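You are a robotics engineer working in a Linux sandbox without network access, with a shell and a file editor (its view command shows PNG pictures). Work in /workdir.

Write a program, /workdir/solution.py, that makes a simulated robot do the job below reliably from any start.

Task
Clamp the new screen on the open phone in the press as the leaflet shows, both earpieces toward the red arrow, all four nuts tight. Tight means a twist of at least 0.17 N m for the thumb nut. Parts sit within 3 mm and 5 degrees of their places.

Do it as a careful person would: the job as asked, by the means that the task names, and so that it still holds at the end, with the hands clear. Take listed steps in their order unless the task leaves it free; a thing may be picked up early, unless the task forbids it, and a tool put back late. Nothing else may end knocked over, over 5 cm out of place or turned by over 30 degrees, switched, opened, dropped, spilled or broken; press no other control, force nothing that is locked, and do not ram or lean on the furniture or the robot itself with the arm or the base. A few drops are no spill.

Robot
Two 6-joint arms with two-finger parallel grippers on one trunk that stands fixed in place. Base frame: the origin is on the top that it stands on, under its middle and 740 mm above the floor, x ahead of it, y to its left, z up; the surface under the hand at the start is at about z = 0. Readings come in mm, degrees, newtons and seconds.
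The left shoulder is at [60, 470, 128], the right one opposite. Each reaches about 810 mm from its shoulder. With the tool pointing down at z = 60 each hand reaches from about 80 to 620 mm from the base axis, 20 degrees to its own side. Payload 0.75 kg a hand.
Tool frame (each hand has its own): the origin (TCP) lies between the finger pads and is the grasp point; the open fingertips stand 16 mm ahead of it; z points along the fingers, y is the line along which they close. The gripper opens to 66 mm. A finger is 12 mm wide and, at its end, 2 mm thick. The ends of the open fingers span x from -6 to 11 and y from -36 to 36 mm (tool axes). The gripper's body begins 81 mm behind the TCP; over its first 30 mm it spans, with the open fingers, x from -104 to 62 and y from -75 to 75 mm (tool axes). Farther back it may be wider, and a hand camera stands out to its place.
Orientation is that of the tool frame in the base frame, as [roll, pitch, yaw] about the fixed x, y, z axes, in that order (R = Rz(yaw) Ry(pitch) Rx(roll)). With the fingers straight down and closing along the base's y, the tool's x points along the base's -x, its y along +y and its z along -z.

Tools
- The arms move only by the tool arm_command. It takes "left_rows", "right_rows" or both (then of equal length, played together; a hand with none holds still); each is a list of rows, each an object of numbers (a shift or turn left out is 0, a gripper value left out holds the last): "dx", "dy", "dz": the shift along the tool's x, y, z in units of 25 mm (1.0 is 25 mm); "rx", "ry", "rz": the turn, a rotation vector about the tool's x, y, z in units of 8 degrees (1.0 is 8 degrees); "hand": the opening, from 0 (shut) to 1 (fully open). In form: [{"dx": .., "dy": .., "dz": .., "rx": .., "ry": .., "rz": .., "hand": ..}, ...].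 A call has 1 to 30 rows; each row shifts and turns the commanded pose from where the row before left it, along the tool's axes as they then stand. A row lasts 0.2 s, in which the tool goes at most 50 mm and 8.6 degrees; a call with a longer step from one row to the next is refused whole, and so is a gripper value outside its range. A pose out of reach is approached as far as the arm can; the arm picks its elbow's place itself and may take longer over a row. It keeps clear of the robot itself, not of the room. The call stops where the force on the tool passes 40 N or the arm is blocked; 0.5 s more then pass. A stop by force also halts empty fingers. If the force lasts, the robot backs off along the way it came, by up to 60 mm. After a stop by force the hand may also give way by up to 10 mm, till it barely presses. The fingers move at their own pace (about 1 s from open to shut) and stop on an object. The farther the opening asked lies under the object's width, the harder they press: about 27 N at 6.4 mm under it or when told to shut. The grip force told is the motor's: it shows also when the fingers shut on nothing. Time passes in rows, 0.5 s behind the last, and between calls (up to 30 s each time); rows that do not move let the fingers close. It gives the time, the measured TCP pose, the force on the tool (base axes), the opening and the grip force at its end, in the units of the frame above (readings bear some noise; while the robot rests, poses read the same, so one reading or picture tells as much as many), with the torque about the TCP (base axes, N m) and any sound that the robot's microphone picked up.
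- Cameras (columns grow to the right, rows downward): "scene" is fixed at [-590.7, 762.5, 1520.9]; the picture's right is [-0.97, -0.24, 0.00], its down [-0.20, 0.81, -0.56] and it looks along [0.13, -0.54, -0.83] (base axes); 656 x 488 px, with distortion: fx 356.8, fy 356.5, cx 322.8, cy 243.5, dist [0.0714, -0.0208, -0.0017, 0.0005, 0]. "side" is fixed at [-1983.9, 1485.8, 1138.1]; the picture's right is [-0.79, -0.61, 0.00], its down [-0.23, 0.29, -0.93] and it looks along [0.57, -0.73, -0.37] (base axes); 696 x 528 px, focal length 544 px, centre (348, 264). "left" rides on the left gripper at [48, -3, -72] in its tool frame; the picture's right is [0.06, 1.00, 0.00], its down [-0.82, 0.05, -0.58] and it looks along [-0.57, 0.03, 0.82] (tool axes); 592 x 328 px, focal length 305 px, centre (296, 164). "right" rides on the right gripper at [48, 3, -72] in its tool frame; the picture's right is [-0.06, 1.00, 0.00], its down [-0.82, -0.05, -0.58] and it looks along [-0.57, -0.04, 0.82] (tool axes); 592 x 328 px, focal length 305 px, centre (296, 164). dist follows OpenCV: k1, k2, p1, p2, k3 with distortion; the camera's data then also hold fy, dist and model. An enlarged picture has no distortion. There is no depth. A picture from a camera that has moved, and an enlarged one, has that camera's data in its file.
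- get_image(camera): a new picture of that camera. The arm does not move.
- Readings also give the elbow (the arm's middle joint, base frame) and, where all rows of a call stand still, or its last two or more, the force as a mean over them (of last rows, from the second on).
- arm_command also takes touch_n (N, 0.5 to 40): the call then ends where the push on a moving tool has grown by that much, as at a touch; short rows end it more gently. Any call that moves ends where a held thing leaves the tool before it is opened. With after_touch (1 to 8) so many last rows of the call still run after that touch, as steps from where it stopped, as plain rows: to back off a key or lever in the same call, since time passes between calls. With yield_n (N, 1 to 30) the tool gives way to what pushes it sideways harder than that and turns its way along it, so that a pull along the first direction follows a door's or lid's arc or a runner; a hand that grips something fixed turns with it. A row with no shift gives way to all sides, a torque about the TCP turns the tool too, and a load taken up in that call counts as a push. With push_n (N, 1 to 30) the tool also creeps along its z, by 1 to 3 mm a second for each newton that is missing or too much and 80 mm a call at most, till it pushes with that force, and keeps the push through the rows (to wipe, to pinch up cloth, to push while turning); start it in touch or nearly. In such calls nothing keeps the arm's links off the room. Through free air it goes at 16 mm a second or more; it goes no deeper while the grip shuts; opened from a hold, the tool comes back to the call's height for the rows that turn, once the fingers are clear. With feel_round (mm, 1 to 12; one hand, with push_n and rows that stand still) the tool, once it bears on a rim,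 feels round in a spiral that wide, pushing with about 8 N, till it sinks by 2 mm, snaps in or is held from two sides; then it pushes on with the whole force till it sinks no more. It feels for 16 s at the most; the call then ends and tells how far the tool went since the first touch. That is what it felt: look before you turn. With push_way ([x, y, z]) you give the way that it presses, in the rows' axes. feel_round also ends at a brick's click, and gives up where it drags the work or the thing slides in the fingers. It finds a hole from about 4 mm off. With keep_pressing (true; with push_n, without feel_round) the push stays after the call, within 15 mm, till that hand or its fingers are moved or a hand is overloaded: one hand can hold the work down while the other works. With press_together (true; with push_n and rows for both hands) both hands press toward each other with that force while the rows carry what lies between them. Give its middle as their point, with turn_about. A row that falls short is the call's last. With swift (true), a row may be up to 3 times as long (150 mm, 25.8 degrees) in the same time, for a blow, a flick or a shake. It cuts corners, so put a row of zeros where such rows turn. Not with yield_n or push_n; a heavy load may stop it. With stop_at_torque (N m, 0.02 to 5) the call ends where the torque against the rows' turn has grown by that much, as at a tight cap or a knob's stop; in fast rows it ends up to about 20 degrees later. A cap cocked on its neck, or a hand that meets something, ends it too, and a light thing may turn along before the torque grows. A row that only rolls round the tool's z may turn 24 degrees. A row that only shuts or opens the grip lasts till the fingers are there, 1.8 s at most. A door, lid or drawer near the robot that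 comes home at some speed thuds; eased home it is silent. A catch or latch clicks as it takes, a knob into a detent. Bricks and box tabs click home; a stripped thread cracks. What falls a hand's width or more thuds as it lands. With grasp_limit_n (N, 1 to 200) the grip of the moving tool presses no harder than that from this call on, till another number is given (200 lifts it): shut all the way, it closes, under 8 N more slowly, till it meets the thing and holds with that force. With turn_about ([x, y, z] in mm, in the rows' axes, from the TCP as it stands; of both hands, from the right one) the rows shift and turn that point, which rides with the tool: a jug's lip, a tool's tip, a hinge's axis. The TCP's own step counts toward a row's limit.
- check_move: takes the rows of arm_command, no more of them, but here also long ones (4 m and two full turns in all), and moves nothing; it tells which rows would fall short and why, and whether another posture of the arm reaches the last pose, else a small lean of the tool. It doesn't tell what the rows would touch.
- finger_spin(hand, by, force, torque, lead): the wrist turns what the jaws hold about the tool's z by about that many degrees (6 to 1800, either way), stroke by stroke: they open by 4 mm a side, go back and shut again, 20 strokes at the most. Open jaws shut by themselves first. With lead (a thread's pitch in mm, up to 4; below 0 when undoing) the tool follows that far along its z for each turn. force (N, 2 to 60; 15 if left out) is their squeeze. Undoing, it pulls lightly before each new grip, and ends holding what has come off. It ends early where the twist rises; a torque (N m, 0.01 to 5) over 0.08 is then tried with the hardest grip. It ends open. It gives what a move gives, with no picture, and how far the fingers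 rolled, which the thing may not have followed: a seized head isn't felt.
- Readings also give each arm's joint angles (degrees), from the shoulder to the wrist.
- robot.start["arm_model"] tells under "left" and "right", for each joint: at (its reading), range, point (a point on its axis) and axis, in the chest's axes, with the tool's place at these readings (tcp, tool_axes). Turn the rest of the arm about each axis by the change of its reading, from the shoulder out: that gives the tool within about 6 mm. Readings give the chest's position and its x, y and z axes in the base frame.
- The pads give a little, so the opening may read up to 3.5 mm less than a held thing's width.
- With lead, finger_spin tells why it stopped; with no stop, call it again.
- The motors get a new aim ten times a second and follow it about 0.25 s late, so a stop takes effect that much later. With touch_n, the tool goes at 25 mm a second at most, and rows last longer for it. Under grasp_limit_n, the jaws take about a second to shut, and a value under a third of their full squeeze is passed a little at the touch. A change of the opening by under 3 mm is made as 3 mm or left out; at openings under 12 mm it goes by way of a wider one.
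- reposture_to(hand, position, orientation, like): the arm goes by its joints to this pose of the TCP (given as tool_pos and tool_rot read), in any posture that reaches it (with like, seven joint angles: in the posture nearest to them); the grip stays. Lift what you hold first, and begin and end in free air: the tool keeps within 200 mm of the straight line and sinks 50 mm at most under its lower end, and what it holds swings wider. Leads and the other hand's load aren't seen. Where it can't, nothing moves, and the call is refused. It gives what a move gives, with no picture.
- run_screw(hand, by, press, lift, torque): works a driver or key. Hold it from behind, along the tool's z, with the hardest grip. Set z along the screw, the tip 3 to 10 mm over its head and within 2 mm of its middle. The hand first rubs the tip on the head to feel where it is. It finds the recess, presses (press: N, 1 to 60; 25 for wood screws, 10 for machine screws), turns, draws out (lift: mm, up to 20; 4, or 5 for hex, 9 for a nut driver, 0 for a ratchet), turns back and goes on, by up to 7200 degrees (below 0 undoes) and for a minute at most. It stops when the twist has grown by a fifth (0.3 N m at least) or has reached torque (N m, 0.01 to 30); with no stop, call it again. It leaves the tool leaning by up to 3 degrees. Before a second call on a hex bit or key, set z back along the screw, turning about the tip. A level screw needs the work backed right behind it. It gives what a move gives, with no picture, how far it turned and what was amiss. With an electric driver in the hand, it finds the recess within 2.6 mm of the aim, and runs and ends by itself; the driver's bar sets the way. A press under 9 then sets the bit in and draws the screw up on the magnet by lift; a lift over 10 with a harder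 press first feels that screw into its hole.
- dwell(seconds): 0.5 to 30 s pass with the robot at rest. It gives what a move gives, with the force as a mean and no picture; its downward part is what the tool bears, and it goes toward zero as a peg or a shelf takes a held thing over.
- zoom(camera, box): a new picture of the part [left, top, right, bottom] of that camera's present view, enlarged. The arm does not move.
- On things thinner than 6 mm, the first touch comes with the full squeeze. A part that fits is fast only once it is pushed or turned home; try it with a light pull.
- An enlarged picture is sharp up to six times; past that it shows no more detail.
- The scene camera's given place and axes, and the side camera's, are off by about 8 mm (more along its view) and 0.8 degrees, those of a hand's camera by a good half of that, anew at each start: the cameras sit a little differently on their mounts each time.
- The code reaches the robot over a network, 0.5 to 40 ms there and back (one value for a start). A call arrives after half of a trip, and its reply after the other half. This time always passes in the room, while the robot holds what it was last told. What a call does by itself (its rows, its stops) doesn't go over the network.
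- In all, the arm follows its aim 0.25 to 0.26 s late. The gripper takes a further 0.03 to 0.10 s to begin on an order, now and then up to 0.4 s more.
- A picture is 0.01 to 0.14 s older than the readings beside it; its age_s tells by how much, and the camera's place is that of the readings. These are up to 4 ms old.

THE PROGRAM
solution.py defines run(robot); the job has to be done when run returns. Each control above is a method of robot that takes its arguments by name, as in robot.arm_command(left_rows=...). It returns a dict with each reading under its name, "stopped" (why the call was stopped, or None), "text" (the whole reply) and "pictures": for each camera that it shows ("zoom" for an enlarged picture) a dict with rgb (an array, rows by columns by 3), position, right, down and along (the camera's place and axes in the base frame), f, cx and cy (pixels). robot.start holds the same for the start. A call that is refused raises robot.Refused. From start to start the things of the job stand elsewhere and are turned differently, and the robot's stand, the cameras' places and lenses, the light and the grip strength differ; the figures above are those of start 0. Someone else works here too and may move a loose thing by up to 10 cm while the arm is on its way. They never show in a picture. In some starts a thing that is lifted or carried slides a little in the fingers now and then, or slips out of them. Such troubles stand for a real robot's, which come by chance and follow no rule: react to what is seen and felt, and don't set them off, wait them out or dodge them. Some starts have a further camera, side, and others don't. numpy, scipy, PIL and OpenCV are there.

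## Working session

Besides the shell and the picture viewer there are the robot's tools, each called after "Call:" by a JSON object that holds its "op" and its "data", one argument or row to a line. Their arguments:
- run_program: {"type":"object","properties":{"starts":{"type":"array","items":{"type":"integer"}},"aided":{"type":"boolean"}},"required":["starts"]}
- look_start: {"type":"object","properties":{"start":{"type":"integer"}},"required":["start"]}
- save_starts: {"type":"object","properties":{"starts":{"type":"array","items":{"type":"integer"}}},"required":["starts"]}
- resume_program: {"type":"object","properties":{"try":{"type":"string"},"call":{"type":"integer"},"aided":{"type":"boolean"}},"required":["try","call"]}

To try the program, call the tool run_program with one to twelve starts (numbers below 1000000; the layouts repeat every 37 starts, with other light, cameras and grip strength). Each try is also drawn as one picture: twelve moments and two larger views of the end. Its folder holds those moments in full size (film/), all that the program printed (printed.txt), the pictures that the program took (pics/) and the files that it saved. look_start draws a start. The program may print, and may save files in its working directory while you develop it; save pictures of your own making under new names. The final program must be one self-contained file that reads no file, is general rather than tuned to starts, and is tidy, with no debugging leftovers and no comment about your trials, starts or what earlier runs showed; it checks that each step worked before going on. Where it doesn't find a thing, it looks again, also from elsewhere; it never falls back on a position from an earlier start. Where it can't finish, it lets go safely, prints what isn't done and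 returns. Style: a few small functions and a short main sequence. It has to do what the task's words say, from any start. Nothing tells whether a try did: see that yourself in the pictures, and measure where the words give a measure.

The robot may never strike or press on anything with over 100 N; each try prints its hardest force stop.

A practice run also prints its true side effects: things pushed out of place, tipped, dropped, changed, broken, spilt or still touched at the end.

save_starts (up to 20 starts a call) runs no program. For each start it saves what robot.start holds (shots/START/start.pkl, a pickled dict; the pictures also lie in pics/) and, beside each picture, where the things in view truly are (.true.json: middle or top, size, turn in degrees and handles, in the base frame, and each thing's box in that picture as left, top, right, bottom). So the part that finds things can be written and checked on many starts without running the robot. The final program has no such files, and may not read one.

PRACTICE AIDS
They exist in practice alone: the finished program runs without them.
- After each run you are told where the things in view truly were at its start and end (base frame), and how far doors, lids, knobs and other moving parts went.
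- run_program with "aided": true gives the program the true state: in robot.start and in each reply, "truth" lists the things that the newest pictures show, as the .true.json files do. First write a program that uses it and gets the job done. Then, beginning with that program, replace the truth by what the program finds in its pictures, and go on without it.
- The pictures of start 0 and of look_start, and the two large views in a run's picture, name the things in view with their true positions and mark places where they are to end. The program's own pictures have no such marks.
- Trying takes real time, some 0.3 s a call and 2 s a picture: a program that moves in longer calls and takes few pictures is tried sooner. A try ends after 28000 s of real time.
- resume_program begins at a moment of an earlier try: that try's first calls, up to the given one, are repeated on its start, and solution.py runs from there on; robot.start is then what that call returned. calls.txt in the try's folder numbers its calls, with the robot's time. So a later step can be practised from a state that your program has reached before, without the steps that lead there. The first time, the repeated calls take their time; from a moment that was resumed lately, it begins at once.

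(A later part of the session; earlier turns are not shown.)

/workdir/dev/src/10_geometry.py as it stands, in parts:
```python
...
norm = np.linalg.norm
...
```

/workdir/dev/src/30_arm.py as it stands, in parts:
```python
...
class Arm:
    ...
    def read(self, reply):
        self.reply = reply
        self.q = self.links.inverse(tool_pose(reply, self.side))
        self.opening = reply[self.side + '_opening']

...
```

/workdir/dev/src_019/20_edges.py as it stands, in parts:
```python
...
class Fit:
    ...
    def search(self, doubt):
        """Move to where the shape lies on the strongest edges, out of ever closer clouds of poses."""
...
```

```bash
cd /workdir; cat dev/x5.py | head -50; grep -vE "hover|sink|   turn|refit|regrip|candidate" runs/025_start4/out.txt | tail -50 | cut -c1-260
```

```text
FLATS=np.array([flat(yaw=22.5+45*k) for k in range(8)])
def regrip(arm, nut, low):
    for _ in range(4):
        tools = nut.pose @ FLATS @ grip_of(NUT, 0, NUT.bite)
        rolls = arm.joints_for(tools)[:, 5]
        first = np.where(rolls > low, rolls, np.inf).argmin()
        arm.set_fingers(NUT_OPENING)
        arm.roll(rolls[first] - arm.q[5])
        arm.hover(tools[first], 1.1)
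        arm.set_fingers(0)
        check_grip(arm, NUT)
        log('  regrip',arm.opening,'q6 %.0f'%arm.q[5])
        if arm.opening<23: return
        nut.pose=nut.pose@flat(yaw=30)
def tyaw(b,arm,at):
    T=b.robot.get_image(camera=arm.side)['truth'];t=min((t for t in T if t['name']=='thumb nut'),key=lambda t:norm(np.array(t['centre'][:2])-at[:2,3]))
    return t['yaw'],t['centre']
def fix(b,arm,nut,tag=''):
    y,c=tyaw(b,arm,nut.pose)
    e=(nut.yaw0-nut.total-y+180)%360-180;nut.total+=e
    nut.pose=flat(*nut.pose[:3,3],y)
    log('TOTAL',tag,'%.0f'%nut.total,'yaw',y,c,'corr %.0f'%e,arm.reply['clock'])
def stepping(arm,nut,size,count,tag,stop=9):
    tq=[];q=arm.q[5]
    for i in range(count):
        arm.roll(size);tq.append(arm.reply[arm.side+'_ft_torque'][2])
        if abs(tq[-1])>stop:break
    d=arm.q[5]-q
    nut.pose=nut.pose@flat(z=-d/360,yaw=-d);nut.total+=d
    log(tag,*tq,'op',arm.opening,'q6 %.0f'%arm.q[5],arm.reply[arm.side+'_contact_force']);return abs(tq[-1])>stop
turn0=turn_nut
def run(robot):
  b=Bench(robot)
  try:
    free_hands(b);persist(b,get_bearings)
    places=assembly(b.press,b.studs)[-1];last={}
    def first(arm,nut,deg,**k):
        nut.yaw0,c=tyaw(b,arm,nut.pose);log('CATCH',nut.yaw0,c,arm.reply[arm.side+'_contact_force']);q=arm.q[5];turn0(arm,nut,deg,**k);nut.total=arm.q[5]-q;last.update(arm=arm,nut=nut)
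    globals().update(turn_nut=first,screw=lambda *a:None)
    for k in range(4):
        last.clear()
        for _ in range(4):
            if last:break
            try: install(b,NUT,places[1],places[2])
            except Trouble as e: log('TROUBLE',e);free_hands(b)
        arm,nut=last['arm'],last['nut'];nut.seated=True;stud=min(b.studs,key=lambda s:apart(s,nut.pose))
        nut.pose=stud@flat(z=11);fix(b,arm,nut,'first');tool=nut.pose@FLATS@grip_of(NUT,0,NUT.bite);tool=tool[abs(arm.joints_for(tool)[:,5]).argmin()]
        b.travel(arm,raised(tool,22),NUT_OPENING);arm.glide(raised(tool,12),5);low,high=roll_range(b,arm,nut)
        while 2070-nut.total>5:
  sits thumb nut [  0.2   0.2  -0.1  -0.5   0.1 -14.9]
DONE thumb nut 468.2
TOTAL first 150 yaw -120.0 [235.0, 82.0, 74.0] corr -0 468.2
TOTAL down 2070 yaw 120.0 [235.0, 82.0, 69.0] corr 0 565.6
FWD 0.11 0.09 0.07 0.09 0.07 0.04 0.11 0.06 0.11 0.06 0.1 0.1 0.11 0.11 0.11 0.1 0.1 0.13 0.1 0.15 0.15 0.2 0.22 0.31 op 22.2 q6 -23 [-0.5, 1.5, -1.0]
TOTAL stop 2164 yaw 26.0 [235.0, 82.0, 69.0] corr -1 590.9
UNDO -0.19 -0.15 -0.19 -0.14 -0.12 -0.07 -0.04 -0.05 -0.02 -0.05 -0.11 -0.09 -0.11 -0.09 -0.1 0.01 op 22.2 q6 -11 [-1.1, 3.3, -4.1]
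UNDO -0.02 -0.06 -0.01 -0.05 op 22.2 q6 -51 [2.9, -6.9, 1.8]
FWD 0.03 0.02 0.04 0.04 0.02 0.0 -0.01 0.05 0.04 0.03 0.06 0.14 0.01 0.0 0.07 0.12 0.21 0.25 0.23 0.37 0.38 0.53 op 22.2 q6 35 [-0.5, -1.6, 0.4]
TOTAL again 2176 yaw 14.0 [235.0, 82.0, 69.0] corr -2 630.3
PICK thumb nut right 192.8
  sits thumb nut [-108.7 -249.6  -68.1    0.4   -0.2    5.6]
  grip [-0. -0.  6.  0. -0. 75.] 37.0 [ 77.  -1. 135.  -1.  43.  11.] [ 64.  39.  59.  -1.  81. -12.]
  shut 23.8 [-0.39 -0.92 -0.55] 27.9
  hold [-0.1 -0.3 -0.2 -0.1 -0.3 -0.4] 0.74 35 opening 23.8
  hold [-0.4  0.1  0.2 -0.   0.   1.1] 0.67 30 opening 23.8
  gate 2.6 True [0.3  0.66 0.07]
CATCH -152.0 [301.0, 6.0, 75.0] [6.9, 11.6, 12.9]
  sits thumb nut [  0.3  -0.2  -0.1   0.1  -0.2 -12.6]
DONE thumb nut 678.5
TOTAL first 176 yaw 32.0 [301.0, 6.0, 74.0] corr 0 678.5
TOTAL down 2070 yaw -62.0 [301.0, 6.0, 69.0] corr 1 794.9
FWD 0.06 0.04 0.03 0.03 0.08 0.08 0.08 0.05 0.14 0.06 0.07 0.07 0.08 0.09 0.04 0.08 0.11 0.16 0.2 0.25 0.27 0.28 0.31 0.54 0.57 0.54 0.51 0.55 0.56 0.48 0.5 0.59 0.57 0.54 0.88 op 21.4 q6 15 [3.1, 7.9, 11.0]
TOTAL stop 2160 yaw -152.0 [301.0, 6.0, 69.0] corr -47 828.4
UNDO -0.29 -0.31 -0.27 -0.29 -0.31 -0.27 -0.22 -0.2 -0.21 -0.2 -0.16 -0.16 -0.07 -0.09 -0.05 -0.07 op 22.2 q6 -18 [-0.3, -0.7, 0.1]
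UNDO -0.04 -0.03 -0.05 -0.03 op 22.2 q6 -58 [2.1, 4.2, 0.5]
FWD 0.06 0.07 0.07 0.07 0.05 0.02 0.08 0.05 0.07 0.09 0.03 0.12 0.11 0.16 0.23 0.23 0.3 0.34 0.6 op 22.2 q6 15 [4.5, 7.4, 0.3]
TOTAL again 2160 yaw -152.0 [301.0, 6.0, 69.0] corr -2 864.6
ASIDE thumb nut right [ 293. -321.    7.] 0 865.9
  grip [-0. -0.  6.  0. -0. 45.] 37.0 to [129.  28.  14.   0.   0.  45.]
  shut 23.8 [0.11 0.18 0.76] 28.1
  hold [ 0.  -0.3 -0.1  0.2 -0.2 -0.3] 1.0 48 opening 23.8
PICK thumb nut left 637.7
  sits thumb nut [-154.    74.5  -67.3   -0.     0.1   -0.2]
  grip [   0.    0.    6.   -0.   -0. -135.] 37.0 [-81.  27.  94.  -0.  56.  10.] [-59.  22.  87.  -0.  67. -13.]
  shut 23.8 [ 0.24 -0.25 -0.45] 28.3
  hold [-0.3  0.2  0.1  0.2  0.3 -0.1] 1.0 47 opening 23.8
  hold [ 0.  -0.   0.1  0.  -0.5 -0.3] 0.91 43 opening 23.8
  gate 2.6 True [-0.24 -0.47  0.03]
CATCH -90.0 [301.0, 82.0, 75.0] [2.8, -8.8, 14.9]
  sits thumb nut [  0.4   0.   -0.2  -0.1   0.2 -12.5]
DONE thumb nut 948.3
TOTAL first 178 yaw 92.0 [301.0, 82.0, 74.0] corr 0 948.3
TOTAL down 2070 yaw 0.0 [301.0, 82.0, 69.0] corr 1 1044.7
FWD 0.1 0.08 0.05 0.08 0.09 0.04 0.06 0.06 0.07 0.08 0.04 0.01 0.05 0.05 0.05 0.07 0.08 0.05 0.05 0.12 0.11 0.13 0.19 0.2 0.25 0.3 0.3 0.64 op 22.2 q6 -16 [3.1, -6.9, -15.3]
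TOTAL stop 2176 yaw -106.0 [301.0, 82.0, 69.0] corr -3 1073.9
UNDO -0.26 -0.27 -0.27 -0.28 -0.22 -0.25 -0.22 -0.25 -0.14 -0.12 -0.09 -0.09 -0.09 -0.03 -0.03 -0.03 op 22.2 q6 -6 [1.6, -3.0, 0.5]
UNDO 0.02 -0.01 0.0 -0.09 op 22.2 q6 -46 [-1.6, 1.6, -0.4]
FWD 0.02 0.0 0.05 0.05 0.08 0.04 0.07 0.06 0.08 0.1 0.1 0.16 0.14 0.23 0.18 0.26 0.23 0.27 0.55 op 22.2 q6 28 [-3.0, 3.4, -0.9]
TOTAL again 2176 yaw -106.0 [301.0, 82.0, 69.0] corr -2 1110.6
```

```bash
cd /workdir/dev; cat > h5.py <<'EOF'
import re,sys,numpy as np
for s in sys.argv[2:]:
    L=open(f'/workdir/runs/{sys.argv[1]}_start{s}/out.txt').read().split('\n');print('==',s);K=[]
    for l in L:
        if l.startswith('TQ'): tq=l
        if l.startswith('TOTAL tight') and 'unknown' not in l:
            p=np.array([float(v) for v in re.search(r'\[([-\d.]+), ([-\d.]+),',l).groups()])
            if not any(np.linalg.norm(p-k)<10 for k in K):K.append(p)
            i=[np.linalg.norm(p-k)<10 for k in K].index(True);t=int(l.split()[2])
            v=[x.split(':')[1].replace('0.','') for x in tq.split('op')[0].split()[1:]]
            print('ABCD'[i],t,'c'+l.split('corr ')[1].split()[0],'L'+tq.split()[-1][1:],' '.join(v[-14:]),'op',*tq.split('op')[1].split()[:2])
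EOF
python3 h5.py 028 21 | head -100; grep -E "sits|DONE" ../runs/028_start21/out.txt | grep -B1 DONE | grep sits | head -12
```

```text
== 21
A 1894 c0 L.16 06 08 05 08 04 06 07 09 05 07 09 10 10 08 op 22.4 22.4
B 1889 c0 L.16 09 11 10 07 08 10 08 08 06 08 15 09 06 11 op 22.0 22.4
C 1892 c-0 L.16 06 02 08 08 06 04 04 02 02 03 05 04 05 05 op 22.4 22.4
D 1883 c-1 L.16 04 00 04 06 -01 07 06 00 04 04 05 01 03 04 op 22.4 22.4
A 1984 c0 L.16 09 10 07 06 10 10 08 11 10 11 08 10 08 08 op 22.4 22.4
B 1933 c-1 L.16 04 06 07 09 08 10 11 07 11 06 17 op 22.4 22.4
C 1979 c-1 L.16 07 09 06 09 08 09 05 07 06 06 04 07 03 06 op 22.4 22.4
D 1971 c1 L.16 05 01 02 06 03 02 00 01 06 03 04 12 02 03 op 22.4 22.4
A 2047 c-26 L.16 07 10 04 09 05 08 09 10 06 06 13 06 10 08 op 22.4 22.4
B 2016 c-4 L.16 10 05 06 06 03 02 05 04 00 07 03 05 05 06 op 22.4 22.4
C 2067 c-1 L.16 06 06 06 09 09 04 04 06 04 08 04 09 09 07 op 22.4 22.4
D 2056 c-1 L.16 08 09 07 10 09 08 11 10 05 13 06 14 11 13 op 22.4 22.4
A 2107 c-1 L.16 07 09 09 08 09 09 12 10 09 08 10 07 11 17 op 22.8 22.4
B 2104 c-1 L.16 12 05 07 11 11 09 10 10 08 08 15 11 15 17 op 22.4 22.4
C 2156 c-1 L.16 02 -03 07 06 09 09 05 06 09 11 11 14 09 21 op 22.4 22.4
D 2050 c-23 L.16 14 13 14 18 op 22.4 22.4
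A 2138 c-59 L.19 11 13 13 09 16 14 12 12 14 12 07 10 14 09 op 22.4 22.4
B 2125 c-66 L.19 09 06 09 11 14 18 12 11 11 14 13 11 17 20 op 22.4 22.4
C 2194 c-39 L.19 07 07 10 18 08 14 12 13 18 16 16 16 17 22 op 22.4 22.4
D 2048 c-35 L.19 11 11 12 12 13 13 13 21 op 22.4 22.4
A 2159 c-66 L.19 12 02 11 04 05 07 08 07 05 07 04 04 09 01 op 22.8 22.4
B 2141 c-71 L.19 09 09 09 11 06 12 14 18 16 16 14 10 13 24 op 22.4 22.4
C 2200 c-50 L.19 03 04 10 06 08 09 15 14 19 14 16 18 21 op 22.4 22.4
D 2057 c-25 L.19 11 11 13 12 15 14 18 20 op 22.4 22.4
A 2175 c-74 L.19 09 06 10 09 03 12 12 02 10 07 06 12 07 09 op 22.0 22.4
B 2133 c-96 L.19 08 14 03 06 04 13 12 08 13 08 12 09 09 20 op 22.4 22.4
C 2232 c-29 L.19 13 07 08 01 07 15 05 17 13 15 14 07 19 23 op 22.4 22.4
D 2082 c-52 L.19 02 08 06 13 12 08 18 13 16 07 18 14 08 22 op 22.8 22.4
A 2191 c-72 L.19 08 13 03 11 03 12 07 14 08 12 08 06 05 13 op 22.8 22.4
B 2118 c-102 L.19 12 13 10 15 08 13 11 14 11 14 13 14 15 20 op 22.8 22.4
C 2230 c-66 L.19 09 09 14 05 14 08 15 14 18 15 08 17 12 20 op 22.4 22.4
D 2059 c-82 L.19 10 08 10 10 08 12 12 19 15 05 13 18 10 20 op 22.4 22.4
A 2166 c-74 L.19 09 03 11 09 04 06 12 10 16 05 21 op 22.4 22.4
B 2132 c-44 L.19 05 07 07 05 11 12 12 06 06 05 15 14 21 op 22.4 22.4
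C 2208 c-35 L.19 14 19 24 op 22.4 22.4
D 2104 c-42 L.19 13 06 11 09 14 11 15 06 18 12 15 11 17 18 op 22.4 22.4
A 2203 c-52 L.19 09 11 16 08 18 13 15 18 03 06 10 11 19 28 op 22.4 22.4
B 2108 c-55 L.19 08 07 09 07 06 13 20 op 22.4 22.4
C 2246 c-26 L.19 09 08 06 07 08 16 10 10 16 13 05 12 17 21 op 22.8 22.4
D 2086 c-91 L.19 07 07 07 11 03 12 14 12 07 09 14 17 11 23 op 22.4 22.4
A 2197 c-88 L.22 14 11 07 06 12 19 19 15 11 09 22 07 06 23 op 22.4 22.4
B 2137 c-59 L.22 11 12 10 08 14 17 15 15 13 16 15 19 15 20 op 22.8 22.4
C 2227 c-93 L.22 10 09 14 11 15 21 14 19 19 22 20 19 21 23 op 22.4 22.4
D 2065 c-68 L.22 06 11 13 17 16 15 13 16 19 19 23 op 22.4 22.4
A 2156 c-70 L.22 13 06 10 05 17 26 op 22.4 22.4
B 2168 c-4 L.22 06 21 14 19 22 20 20 27 op 22.4 22.4
C 2236 c-5 L.22 18 19 24 op 22.4 22.4
D 2103 c-4 L.22 13 16 15 17 17 18 13 20 21 30 op 22.4 22.4
A 2179 c-8 L.25 10 24 19 20 19 24 28 op 22.4 22.4
B 2199 c-3 L.25 20 24 19 24 20 21 21 29 op 22.4 22.4
C 2255 c-3 L.25 20 19 23 25 30 op 22.4 22.4
D 2131 c-4 L.25 22 12 19 11 23 24 26 op 22.4 22.4
A 2183 c-7 L.28 22 29 op 22.4 22.4
B 2234 c-5 L.28 17 15 20 17 21 25 24 26 29 op 22.4 22.4
C 2261 c-5 L.28 23 29 op 22.4 22.4
D 2150 c-6 L.28 09 27 28 27 29 op 22.8 22.4
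A 2190 c-8 L.31 30 28 35 op 22.8 22.4
B 2243 c-7 L.31 16 23 38 op 22.8 22.4
C 2263 c-5 L.31 36 op 22.4 22.4
D 2159 c-6 L.31 25 30 34 op 22.8 22.4
A 2200 c-5 L.34 33 32 40 op 22.4 22.4
B 2243 c-7 L.34 38 op 22.4 22.4
C 2272 c-8 L.34 17 22 38 op 22.4 22.4
D 2160 c-7 L.34 36 op 22.4 22.4
A 2241 c-8 L.38 34 37 23 37 34 37 35 33 36 37 39 op 22.4 22.4
B 2241 c-25 L.38 23 16 31 40 op 22.4 22.4
C 2270 c-18 L.38 38 38 38 op 22.4 23.2
D 2202 c-49 L.38 25 21 16 35 20 19 23 27 29 31 27 22 23 11 op 22.4 22.4
A 2242 c-88 L.38 25 35 14 15 22 23 19 25 32 31 11 12 18 44 op 22.8 18.6
B 2240 c-53 L.38 16 08 15 11 17 30 26 47 op 22.4 22.4
C 2272 c-38 L.38 13 05 10 28 24 39 op 22.4 22.4
D 2174 c-56 L.38 30 29 28 33 37 42 op 22.8 22.4
A 2242 c-39 L.5 22 29 24 33 42 38 op 22.4 23.2
B 2243 c-55 L.5 11 18 25 25 29 34 29 41 op 22.4 23.2
C 2272 c-31 L.5 19 17 46 41 51 op 22.4 23.2
D 2201 c-55 L.5 19 24 23 31 30 36 40 38 42 26 33 10 38 op 22.4 23.2
A 2242 c-28 L.5 31 26 44 41 42 op 22.8 23.6
B 2240 c-55 L.5 14 09 23 17 32 41 44 op 22.4 23.6
C 2272 c-40 L.5 12 18 23 44 43 40 op 22.4 23.2
D 2194 c-94 L.5 22 19 09 15 28 31 35 37 38 42 28 23 38 op 23.9 22.4
A 2242 c-39 L.5 12 25 27 40 41 42 op 22.4 23.2
B 2243 c-62 L.5 11 22 20 30 22 32 17 42 44 op 22.4 23.2
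C 2272 c-41 L.5 13 11 16 46 38 41 op 22.4 23.2
D 2200 c-84 L.5 17 21 25 28 35 34 40 21 17 35 23 34 14 op 22.4 22.8
A 2243 c-37 L.5 33 26 31 27 35 46 op 22.4 23.2
B 2237 c-58 L.5 17 22 25 26 13 41 39 op 22.4 23.2
C 2272 c-52 L.5 09 09 10 06 37 40 37 op 22.4 23.2
D 2196 c-90 L.5 14 13 18 09 22 28 23 28 31 41 40 29 op 22.8 22.4
A 2244 c-38 L.5 32 40 41 41 32 32 43 44 op 22.4 23.2
B 2242 c-35 L.5 25 30 32 27 42 43 47 op 22.4 23.2
C 2272 c-15 L.5 20 51 op 22.8 22.4
D 2193 c-27 L.5 32 38 47 39 42 op 22.4 23.2
A 2242 c-12 L.5 44 43 op 22.4 23.2
B 2243 c-6 L.5 45 op 22.4 23.2
C 2272 c-13 L.5 48 44 42 op 22.4 23.2
D 2203 c-7 L.5 46 45 42 39 op 22.4 23.2
A 2243 c-6 L.5 45 op 22.4 23.2
B 2243 c-7 L.5 48 op 22.4 23.6
C 2272 c-7 L.5 49 op 22.4 23.6
  sits guide pin [-0.2 -0.7 -0.1 -0.1 -0.1  0. ]
  sits guide pin [ 0.  -0.2  0.1 -0.1 -0.1 -0. ]
  sits guide pin [ 0.2 -0.6 -0.4 -0.2 -0.2  0. ]
  sits guide pin [-0.3 -0.5 -0.  -0.3 -0.2 -0. ]
  sits bed [0.7 0.2 0.1 0.  0.  0.4]
  sits phone [ 0.1 -0.3 -1.2 -0.1  0.1 -0.1]
  sits screen [-0.5 -0.1  0.6 -0.  -0.2  0. ]
  sits pad [-0.4 -0.3  0.1  0.  -0.1 -0.1]
  sits pressure plate [ 1.3 -0.1 -1.8  0.1 -0.8 -0. ]
  sits clamp bar [-0.5  0.8  1.  -0.1 -0.1 -0.2]
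  sits clamp bar [-1.   0.7  1.9 -0.2 -0.  -0.1]
  sits thumb nut [ 47.7  31.1 -67.8   0.6  -0.    8.3]
```

```bash
cd /workdir/dev; wc -l src/*.py; cat build.sh; cat src/55_search.py src/60_bench.py
```

```text
  122 src/10_geometry.py
   18 src/11_debug.py
   71 src/15_shapes.py
   73 src/16_parts.py
  147 src/20_edges.py
  235 src/30_arm.py
   79 src/40_calibrate.py
   89 src/50_world.py
   51 src/55_search.py
  165 src/60_bench.py
   99 src/65_stock.py
   81 src/66_survey.py
  200 src/70_handling.py
  133 src/75_nuts.py
  142 src/80_job.py
 1705 total
#!/bin/bash
# usage: build.sh [experiment.py]
cd /workdir/dev; cat src/*.py $1 > ../solution.py; python3 -m py_compile ../solution.py && wc -l ../solution.py


# ---------------------------------------------------------------- searching pictures for things

CELL, DIRECTIONS = 2.5, 24
GROUND = np.stack(np.meshgrid(np.arange(-40, 700, CELL), np.arange(-660, 560, CELL), [0.], indexing='ij'), -1)[:, :, 0]


def sharpness(view, points):
    """How well a view shows these points of a level plane."""
    rays = points - view.pose[:3, 3]
    return (view.shows(view.project(points)) & (rays @ view.pose[:3, 2] > 20)) * -rays[..., 2] / (rays ** 2).sum(-1)


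class Chart:
    """The colour steps in one level plane, each cell as the two sharpest views show it."""

    def __init__(self, views, height):
        self.height, points = height, GROUND + height * UP
        weights = np.array([cv2.erode(sharpness(view, points).astype(np.float32), np.ones((3, 3))) for view in views])
        order = np.argsort(weights, 0)[:-3:-1]
        self.slopes = np.zeros((2, 3) + order.shape, np.float32)
        for number, view in enumerate(views):
            blur = max(CELL * view.f / (view.pose[2, 3] - height) / 3, .5)
            image = 2 * np.sqrt(sample(cv2.GaussianBlur(view.rgb, (0, 0), blur), view.project(points)) + 20)
            np.copyto(self.slopes, np.moveaxis(np.gradient(image, axis=(0, 1)), -1, 1)[:, :, None], where=order == number)
        weights = np.take_along_axis(weights, order, 0) ** 2
        self.weights = weights / (weights.sum(0) + 1e-12)

    def response(self, direction, *tint):
        """Where edges with this outward direction and colour step lie, from 0 to 255."""
        across, along = np.tensordot(np.float32(about(2, direction * 360 / DIRECTIONS).T[:2, :2]), self.slopes, 1)
        step = np.tensordot(np.float32(tint), across, 1) if any(tint) else abs(across).mean(0)
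        step = np.clip(step - abs(along).mean(0), 0, None)
        return np.pad(cv2.dilate(np.uint8(255 * (self.weights * step / (step + .35)).sum(0) + .5), np.ones((2, 2))), 100)

    def spots(self, shape, sweep, count):
        """The likeliest places of a shape, turned by up to sweep degrees: pairs of score and pose."""
        rows, response = shape(1e4 * UP + 1), functools.cache(self.response)
        rows = rows[::1 + len(rows) // 80]
        best, yaws = np.zeros((2,) + GROUND.shape[:2], np.float32)
        for yaw in np.arange(0, sweep, np.degrees(2 * CELL / norm(rows[:, :2], axis=1).max())):
            cells = (rows[:, :3] @ about(2, yaw).T / CELL + 100).round().astype(int)
            directions = ((np.degrees(np.arctan2(rows[:, 7], rows[:, 6])) + yaw) * DIRECTIONS / 360).round() % DIRECTIONS
            score = np.zeros(best.shape, np.uint16)
            for (i, j, _), direction, tint in zip(cells, directions, rows[:, 9:]):
                score += response(direction, *tint)[i:i + best.shape[0], j:j + best.shape[1]]
            yaws[score > best], best = yaw, np.maximum(best, score)
        peaks = np.argwhere(best == cv2.dilate(best, np.ones((9, 9))))
        peaks = peaks[np.argsort(-best[tuple(peaks.T)])[:count]]
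        return [(best[i, j] / 255 / len(rows), flat(*GROUND[i, j, :2] - CELL / 2, self.height, yaws[i, j])) for i, j in peaks]


# ---------------------------------------------------------------- planning

CRUISE = 100  # nothing that travels hangs lower than this
PITCHES = (0, -8, 8, -16, 16, -24, 24, -32, 32, -45, 45, -55, 55)


Move = collections.namedtuple('Move', 'arm grip opening target')


def grip_of(kind, pitch, bite, shift=0):
    """The tool's pose in the frame of a thing that it grips."""
    middle = 0 if kind is NUT and not pitch else PAD_MIDDLE
    return flat(shift, 0, -kind.hold) @ DOWN @ pose(turn=(0, pitch, 0)) @ flat(-middle, 0, bite - TIP)


class Bench:
    """The arms and all that stands around them."""

    def __init__(self, robot):
        self.robot = robot
        self.arms = [Arm(robot, side) for side in ('right', 'left')]
        self.press, self.holes, self.studs, self.things, self.surveys = None, [], [], [], 0
        self.round = 0  # of tightening
        self.hints, self.ghosts = [], []  # where parts may stand, and finds that a close look did not bear out
        self.fixtures = [Thing(TABLE, flat()), post(0, 0, 52, 50), post(0, 0, 36, 100), post(0, 0, 26, 600)]
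        for arm in self.arms:
            x, y, _ = arm.links.shoulder
            self.fixtures += [post(x, y, 109, 20), post(x, y, 67, 170)]
            arm.home = flat(x + 260, y, 230) @ DOWN

    def loose(self, kind):
        return [thing for thing in self.things if thing.kind is kind and not thing.seated]

    def missing(self, kind):
        return kind.count - sum(thing.kind is kind for thing in self.things)

    def nearest(self, frame):
        return min(self.arms, key=lambda arm: norm(arm.links.shoulder - frame[:3, 3]))

    def vacant(self, place, kind=NUT):
        return not any(thing.kind is kind and thing.seated and apart(thing.pose, place) < 5 for thing in self.things)

    def tall(self):
        return [thing for thing in self.obstacles() if thing.kind is not TABLE and thing.points()[:, 2].max() > CRUISE - 10]

    def obstacles(self, but=None):
        return [thing for thing in self.fixtures + self.things if thing is not but and not any(thing is arm.load for arm in self.arms)]

    def strain(self, arm, tools):
        """How awkward poses are for an arm (infinite out of reach)."""
        q = arm.joints_for(tools)
        tilt = np.degrees(np.arccos(np.clip(-tools[..., 2, 2], -1, 1)))
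        cost = tilt / 8 + abs(q[..., 5]) / 90 + np.maximum(60 - q[..., 2], 0) / 7
        return np.where(arm.reaches(tools, WORK_ELBOW) & (tilt < 60) & (abs(tools[..., 2, 1]) < .3), cost, np.inf)

    def best_pose(self, arm, tools, lift, opening, obstacles):
        """Cost and index of the best among poses that the hand comes down to from lift mm above."""
        costs = np.maximum(self.strain(arm, tools), self.strain(arm, raised(tools, lift)))
        points, best = hand_points(opening), (np.inf, 0)
        for index in np.argsort(costs):
            if costs[index] >= best[0]:
                break
            hand = apply(tools[index], points)
            if clearance(hand, obstacles) > .7 and arm.keeps_clear(tools[index]):
                best = min(best, (costs[index] + max(7 - clearance(hand + 6 * UP, obstacles), 0) / 2, index))
        return best

    def plan(self, thing, targets, lift, arms, upright=False):
        """The best move that carries a thing to one of these targets, or None.  upright: with the tool along its z."""
        kind, obstacles, width, best = thing.kind, self.obstacles(thing), thing.kind.size[1], (np.inf, None)
        lean = max(lean_of(thing.pose), lean_of(targets[0]))
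        pitches = [0] if upright else PITCHES if lean < 15 else sorted(range(-174, 181, 6), key=abs)
        shifts = (0, 12, -12, 24, -24) if kind.size[0] > 50 else [0]
        sets = [kind.turns] if len(kind.turns) > 1 else [kind.turns, kind.turns @ flat(yaw=180)]
        for shallow, gap, shift, pitch, arm, turns in itertools.product((0, 1.5, 3, 5, 6, 8, 11), (6, 3.5), shifts, pitches, arms, sets):
            cost = abs(shift) / 5 + shallow / 3 + (6 - gap) / 3
            if cost + (abs(pitch) / 4 if lean < 15 else 0) >= best[0] or kind.hold + kind.bite - shallow < 1.4:
                continue
            grip, opening = grip_of(kind, pitch, kind.bite - shallow, shift), min(width + 2 * gap, FULL_OPENING)
            places = (targets[:, None] @ turns).reshape(-1, 4, 4)
            if cost + self.strain(arm, places @ grip).min() >= best[0]:
                continue
            take, i = self.best_pose(arm, thing.pose @ turns @ grip, min(lift, 15), opening, obstacles)
            if cost + take < best[0]:
                put, j = self.best_pose(arm, places @ grip, lift, width + 6, obstacles)
                if cost + take + put < best[0]:
                    best = cost + take + put, Move(arm, turns[i] @ grip, opening, places[j] @ inv(turns[i]))
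        return best[1]

    def far_over(self, move):
        """Whether a move stretches its arm far over to the other arm's side."""
        over = -move.target[1, 3] * np.sign(move.arm.links.shoulder[1])
        return over > 25 and self.strain(move.arm, move.target @ move.grip) > 2.8

    def plan_aside(self, thing, arms, goal):
        """The best move that sets a thing down in a free place on its way to a goal, as upright as it can, or None."""
        kind, spots, lean = thing.kind, lattice((110, -420, 10), (410, 300, 10), 20)[::2], lean_of(thing.pose)
        if kind is PIN and lean < 15:
            holes = [hole for hole in self.holes if all(other.distance(hole[:3, 3]) > 3 for other in self.things)]
            return self.plan(thing, np.array(holes), 15, arms) if holes else None
        room = np.min([other.distance(spots) for other in self.obstacles(thing) if other.kind is not TABLE], 0)
        spots = spots[(room > norm(kind.size[:2]) / 2 + 22) & (norm(spots - thing.middle, axis=1) > 35)] * [1, 1, 0]
        shoulder = self.nearest(goal).links.shoulder
        spots = spots[np.argsort(np.maximum(norm(spots - shoulder, axis=1), 500) + norm(spots - thing.middle, axis=1) / 4)]
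        for roll, batch in itertools.product((90, 98) if lean > 115 else (0, 18) if lean > 60 else [0], np.array_split(spots[:80], 8)):
            stances = [kind.lying(roll, yaw) @ kind.turns[0] for yaw in range(0, 360 if roll else 180 if kind.size[0] > 50 else 1, 30)]
            height = -Thing(kind, stances[0]).points()[:, 2].min()
            targets = [pose(spot + height * UP) @ stance for spot in batch for stance in stances]
            move = targets and self.plan(thing, np.array(targets), 15, arms)
            if move:
                return move

    def plan_push(self, thing, arm):
        """The pose of the shut fingers and the shift that best push a thing out into the open, or None."""
        kind, obstacles = thing.kind, self.obstacles()
        rim = lowered(oblong(*kind.size[:2], min(kind.radius, kind.size[1] / 2 - .1), 9), kind.size[2] - 5.5)
        places, ways = apply(thing.pose, rim[:, :3] + 12 * rim[:, 6:9]), -rim[:, 6:9] @ thing.pose[:3, :3].T * [1, 1, 0]
        rooms = np.min([other.distance(thing.middle + 45 * ways) for other in self.fixtures if other.kind is not TABLE], 0)
        levers = abs(np.cross(places - thing.middle, ways)[:, 2])
        tips = np.array([flat(yaw=yaw) @ DOWN @ pose(turn=(0, pitch, 0)) @ flat(-PAD_MIDDLE, 0, -TIP)
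                         for yaw in range(0, 360, 20) for pitch in (0, -16, 16, -32, 32)])
        for index in np.argsort(levers / 5 - rooms):
            tools = pose(places[index]) @ tips
            cost, best = self.best_pose(arm, tools, 15, 0, obstacles)
            if cost < np.inf:
                return tools[best], 55 * ways[index]

    # ------------------------------------------------------------ moving about

    def outline(self, arm, opening=None):
        """Points of the hand and its load, in the tool's frame."""
        points = hand_points(max(opening or 0, arm.opening))
        return np.vstack([points, Thing(arm.load.kind, arm.hold).points()]) if arm.load else points

    def travel(self, arm, goal, opening=None):
        """Go up, across and down to a pose; the other arm makes room first."""
        for other in self.arms:
            if other is not arm and apart(other.tool, other.home) > 30:
                self.cross(other, other.home)
        self.cross(arm, goal, opening)

    def cross(self, arm, goal, opening=None):
        points, tall = self.outline(arm, opening), self.tall()
        start, end = (arm.leaned(raised(tool, max(CRUISE - apply(tool, points)[:, 2].min(), 0))) for tool in (arm.tool, goal))
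        if start[2, 3] > arm.tool[2, 3] + 3:
            arm.glide(start, 20)
        hubs = [pose(arm.links.shoulder * [1, .55, 0] + [190, 0, max(tool[2, 3], 160)] - tool[:3, 3]) @ tool for tool in (start, end)]
        courses = [sum((arm.course(a, b) for a, b in zip(stops, stops[1:])), [])
                   for stops in ([start, end], [start, hubs[0], end], [start, hubs[1], end], [start, *hubs, end])]
        rooms = [min(clearance(apply(arm.tool_at(q), points), tall) for q in course) for course in courses[:1]]
        if rooms[0] < 15:
            rooms += [min(clearance(apply(arm.tool_at(q), points), tall) for q in course) - 3 for course in courses[1:]]
            log('   rooms', np.array(rooms))
        arrived = arm.follow(courses[np.argmax(rooms)], opening) and arm.glide(goal, 15)
        if not (arrived or arm.q[2] < TRAVEL_ELBOW + 10 and norm(arm.tool[:3, 3] - goal[:3, 3]) < 70 and arm.glide(goal, 10)):
            raise Trouble('the %s arm was stopped on its way' % arm.side)

    def vantages(self, arm, point, distance=190):
        cases = itertools.product(range(-150, 151, 30), (0, -15, 15, -30), (0,))
        tools = np.array([vantage(arm, point, bearing(arm, point) + yaw, pitch, roll, distance) for yaw, pitch, roll in cases])
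        points, obstacles = self.outline(arm, FULL_OPENING), self.obstacles()
        return np.array([tool for tool in tools[arm.reaches(tools)]
                         if clearance(apply(tool, points), obstacles) > 10 and arm.keeps_clear(tool)])
```

```bash
cd /workdir/dev; cat src/65_stock.py src/66_survey.py
```

```text
# ---------------------------------------------------------------- taking stock

LEVELS = [((10, 21), (3, 3, .7, .3, .3, 3), True),  # chart heights and doubt for parts that rest level,
          (range(10, 90, 11), (4, 4, 4, 8, 8, 4), False)]  # and for those that lean or have fallen


def best_views(bench, views, point):
    """The three views that show a point best."""
    sharp, tall = np.array([sharpness(view, point[None])[0] for view in views]), bench.tall()
    seeing = (views[i] for i in np.argsort(-sharp) if sharp[i])
    return list(itertools.islice((view for view in seeing if clearance(np.linspace(point, view.pose[:3, 3], 40), tall) > 0), 3))


def block(views, thing, others, within=60):
    """Tell the views what may hide a part of this thing."""
    near = [other for other in others if other.kind is not TABLE and other.distance(thing.points()).min() < within]
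    for view in views:
        view.blockers = near


def overlaps(thing, others, depth):
    """Whether a thing reaches this deep into another one, or another's middle lies in it."""
    points = thing.points(-thing.kind.radius / 3)
    return any(other.distance(points).min() < -depth or thing.distance(other.middle) < 0
               or other.distance(thing.middle) < 1 for other in others)


def examine(bench, thing, guesses, views, doubt):
    """The best fit of a thing's shape from these guesses."""
    block(views, thing, [other for other in bench.obstacles(thing) if other.kind is not STUD or thing.kind is not NUT], 40)
    return max((Fit(thing.kind.shape, guess, views, doubt) for guess in guesses), key=lambda fit: fit.merit)


def support(things, point):
    """The height of the topmost of these things at a place."""
    return max(TRAY_RESTS if thing.kind is TRAY else thing.pose[2, 3] for thing in things
               if thing.distance(np.r_[point[:2], thing.pose[2, 3]]) < 3)


def admit(bench, kind, candidates, views, doubt, solid):
    """Add the best of some candidates, pairs of score and pose, to the things that are known."""
    rated = []
    for score, frame in candidates:
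        seeing = best_views(bench, views, Thing(kind, frame).middle)
        if seeing:
            fit = examine(bench, Thing(kind, frame), [frame, frame @ flat(yaw=180)][:1 + (len(kind.turns) == 1)], seeing, doubt)
            doubts = sum(ghost.kind is kind and apart(ghost.pose, fit.pose) < 10 for ghost in bench.ghosts)
            rated.append((score + fit.merit - .2 * doubts, Thing(kind, fit.pose), score))
        if len(rated) > 2 * kind.count + 3:
            break
    for rating, thing, score in sorted(rated, key=lambda pair: -pair[0]):
        log('   candidate', kind.name, thing.pose[:3, 3].round(), round(lean_of(thing.pose)), round(rating, 2), round(score, 2), overlaps(thing, solid + bench.things, 3))
        double = kind is NUT and any(norm((other.middle - thing.middle)[:2]) < 17 for other in bench.things if other.kind is NUT)
        if bench.missing(kind) and rating > (1.1 if kind is NUT else 1.25) and not (double or overlaps(thing, solid + bench.things, 3)):
            bench.things.append(thing)


def candidates(bench, kind, charts, resting):
    """The likeliest free places in some charts."""
    height = kind.size.min()
    lying = flat(z=-height / 2) @ kind.lying(90 if kind is PIN else 0)
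    sweep = 1 if kind is NUT else 360 / min(len(kind.turns), 2)
    spots = [spot for chart in charts for spot in chart.spots(placed(kind.shape, lying), sweep, 50)]
    grounds = bench.fixtures + [thing for thing in bench.things if thing.seated or kind is NUT is not thing.kind]
    for score, frame in sorted(spots, key=lambda spot: -spot[0]):
        drop = frame[2, 3] - height - support(grounds, frame[:3, 3]) if resting else 0
        frame = raised(frame, -drop) @ lying
        if abs(drop) < 9 and not overlaps(Thing(kind, frame), bench.obstacles(), 4):
            yield score, frame


def take_stock(bench, views):
    """Find the loose parts: first where they were last known, then all over the bench."""
    known = [(.55, thing) for thing in bench.things if not thing.seated] + [(.75, thing) for thing in bench.hints]
    bench.things = [thing for thing in bench.things if thing.seated]
    chart = functools.cache(lambda height: Chart(views, height))
    for kind in PARTS:
        admit(bench, kind, [(score, thing.pose) for score, thing in known if thing.kind is kind], views, (2, 2, 1, .5, .5, 3), [])
    for (heights, doubt, resting), kind in itertools.product(LEVELS, PARTS):
        if bench.missing(kind):
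            admit(bench, kind, candidates(bench, kind, map(chart, heights), resting), views, doubt, bench.fixtures)
    log('STOCK', [(t.kind.name[-4:], *t.middle.round().astype(int).tolist(), round(lean_of(t.pose))) for t in bench.things if not t.seated and t.kind is not PIN], 'missing', [k.name for k in PARTS if bench.missing(k)])
    DATA.append(('stock', [pack(v) for v in views] if bench.surveys > 1 else None, [(t.kind.name, t.pose, t.seated) for t in bench.things]))


def find_fixtures(views, known):
    """The leaflet, the tray and the rack."""
    chart, found = Chart(views, 10), []
    for kind, shape, sweep in ((LEAFLET, LEAFLET_FOOT, 360), (TRAY, TRAY.shape, 180), (RACK, RACK.shape, 180)):
        spot = next(spot for _, spot in chart.spots(shape, sweep, 50) if clearance(spot[None, :3, 3], known + found) > 5)
        fit = Fit(shape, spot, views, (4, 4, 4, .1, .1, 2))
        log('  fixture', kind.name, twist(inv(known[0].pose) @ fit.pose).round(), round(fit.merit, 2))
        if fit.merit < .3:
            raise Trouble('the %s is not to be seen' % kind.name)
        frame = flat(*fit.pose[:2, 3], kind.size[2], yaw_of(fit.pose))
        found.append(Thing(kind, frame @ LEAFLET_SLOPE if kind is LEAFLET else frame))
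    return found


# ---------------------------------------------------------------- looking around

SURVEY_SHIFTS = np.array([[0, 0, 0], [-35, -70, 0], [25, 70, 0], [-60, 50, -20], [20, -30, -20]])


def look_around(bench):
    """Pictures of the whole bench: each hand rolls its camera round above one half, each time from elsewhere."""
    views, shift = [], SURVEY_SHIFTS[bench.surveys % len(SURVEY_SHIFTS)]
    bench.surveys += 1
    for arm in bench.arms:
        side = np.sign(arm.links.shoulder[1])
        place = np.array([270, 220 * side - 50, 240]) + shift
        for yaw in (150, 90, 30, -30, -90, -150):
            bench.travel(arm, flat(*place, bearing(arm, place) - side * yaw) @ DOWN, FULL_OPENING)
            views.append(arm.picture())
    return views


def search_press(views):
    """The press's pose as the best of these views shows it, or None."""
    fits = [sight(press_shape, spot @ flat(yaw=yaw), view, (12, 12, 8, 3, 3, 3))[0] for view in views
            for _, spot in Chart([view], PRESS_TOP).spots(press_shape, 360, 2) for yaw in (0, 180)]
    best = max(fits, key=lambda fit: fit.count * fit.match)
    return best.pose if best.match > .7 and best.count > 60 else None


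def calibrate_on_press(bench, press, survey):
    """Look at the press from many sides with each hand, and calibrate by that; returns the press's pose."""
    views, fingers = {arm: [] for arm in bench.arms}, {}
    for arm in bench.arms[::-1]:
        for number, tool in enumerate(calibration_poses(arm, press)):
            if number:
                arm.glide(tool)
            else:
                bench.travel(arm, tool)
            views[arm].append(arm.picture())
        fingers[arm] = sight_fingers(views[arm] + [view for view in survey if view.arm is arm])
    for attempt in range(3):
        sightings = {arm: [seen for view in views[arm] for seen in [sight_press(view, press)] if seen] for arm in bench.arms}
        log('sightings', [len(seen) for seen in sightings.values()], [f is not None for f in fingers.values()])
        for arm in bench.arms:
            if len(sightings[arm]) < 3:
                finds = ((view, search_press([view])) for view in views[arm])
                sightings[arm] = [seen for view, at in finds if at is not None for seen in [sight_press(view, at)] if seen]
        if min(map(len, sightings.values())) < (6 if attempt == 2 else 1):
            raise Trouble('the press is not seen well enough')
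        press, close = calibrate(press, sightings, fingers), sum(views.values(), [])
        for view in close + survey:
            view.place()
        press = max(press, press @ flat(yaw=180), key=lambda at: Fit(press_shape, at, close, [.5] * 6, [3, 2], False).count)
    KEEP.update(sv=[pack(v) for v in survey], cv=[pack(v) for v in close], press=press, cal={a.side: (a.offsets, a.mount, a.base) for a in bench.arms})
    return press


def stud_frame(bench, top):
    """The top of a stud, leaned by the few degrees that the nearer arm needs to reach a nut on it."""
    frame = bench.nearest(top).leaned(pose(top[:3, 3] + 25 * UP) @ DOWN, WORK_ELBOW) @ inv(DOWN)
    frame[:3, 3] = top[:3, 3]
    return frame


def get_bearings(bench):
    """Find the press, calibrate the arms on it, and find all else."""
    survey = look_around(bench)
    rough = search_press(survey)
    if rough is None:
        raise Trouble('the press is not to be seen')
    press = calibrate_on_press(bench, flat(*rough[:2, 3], PRESS_TOP, yaw_of(rough)), survey)
    fixtures = [Thing(PRESS, press)] + [Thing(STUD, press @ flat(*at, STUD_HEIGHT)) for at in STUDS]
    fixtures += find_fixtures(survey, fixtures)
    bench.press, bench.fixtures = press, bench.fixtures + fixtures
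    bench.studs = [stud_frame(bench, thing.pose) for thing in fixtures if thing.kind is STUD]
    rack = fixtures[-1].pose
    bench.holes = sorted((press @ flat(*at, PIN_HEIGHT) for at in HOLES), key=lambda hole: -apart(hole, rack))
    bench.hints = [Thing(PIN, hole) for hole in [rack @ flat(*at) for at in RACK_HOLES] + bench.holes]
    take_stock(bench, survey)
    if any(map(bench.missing, PARTS)):
        take_stock(bench, survey + look_around(bench))
    return True
```

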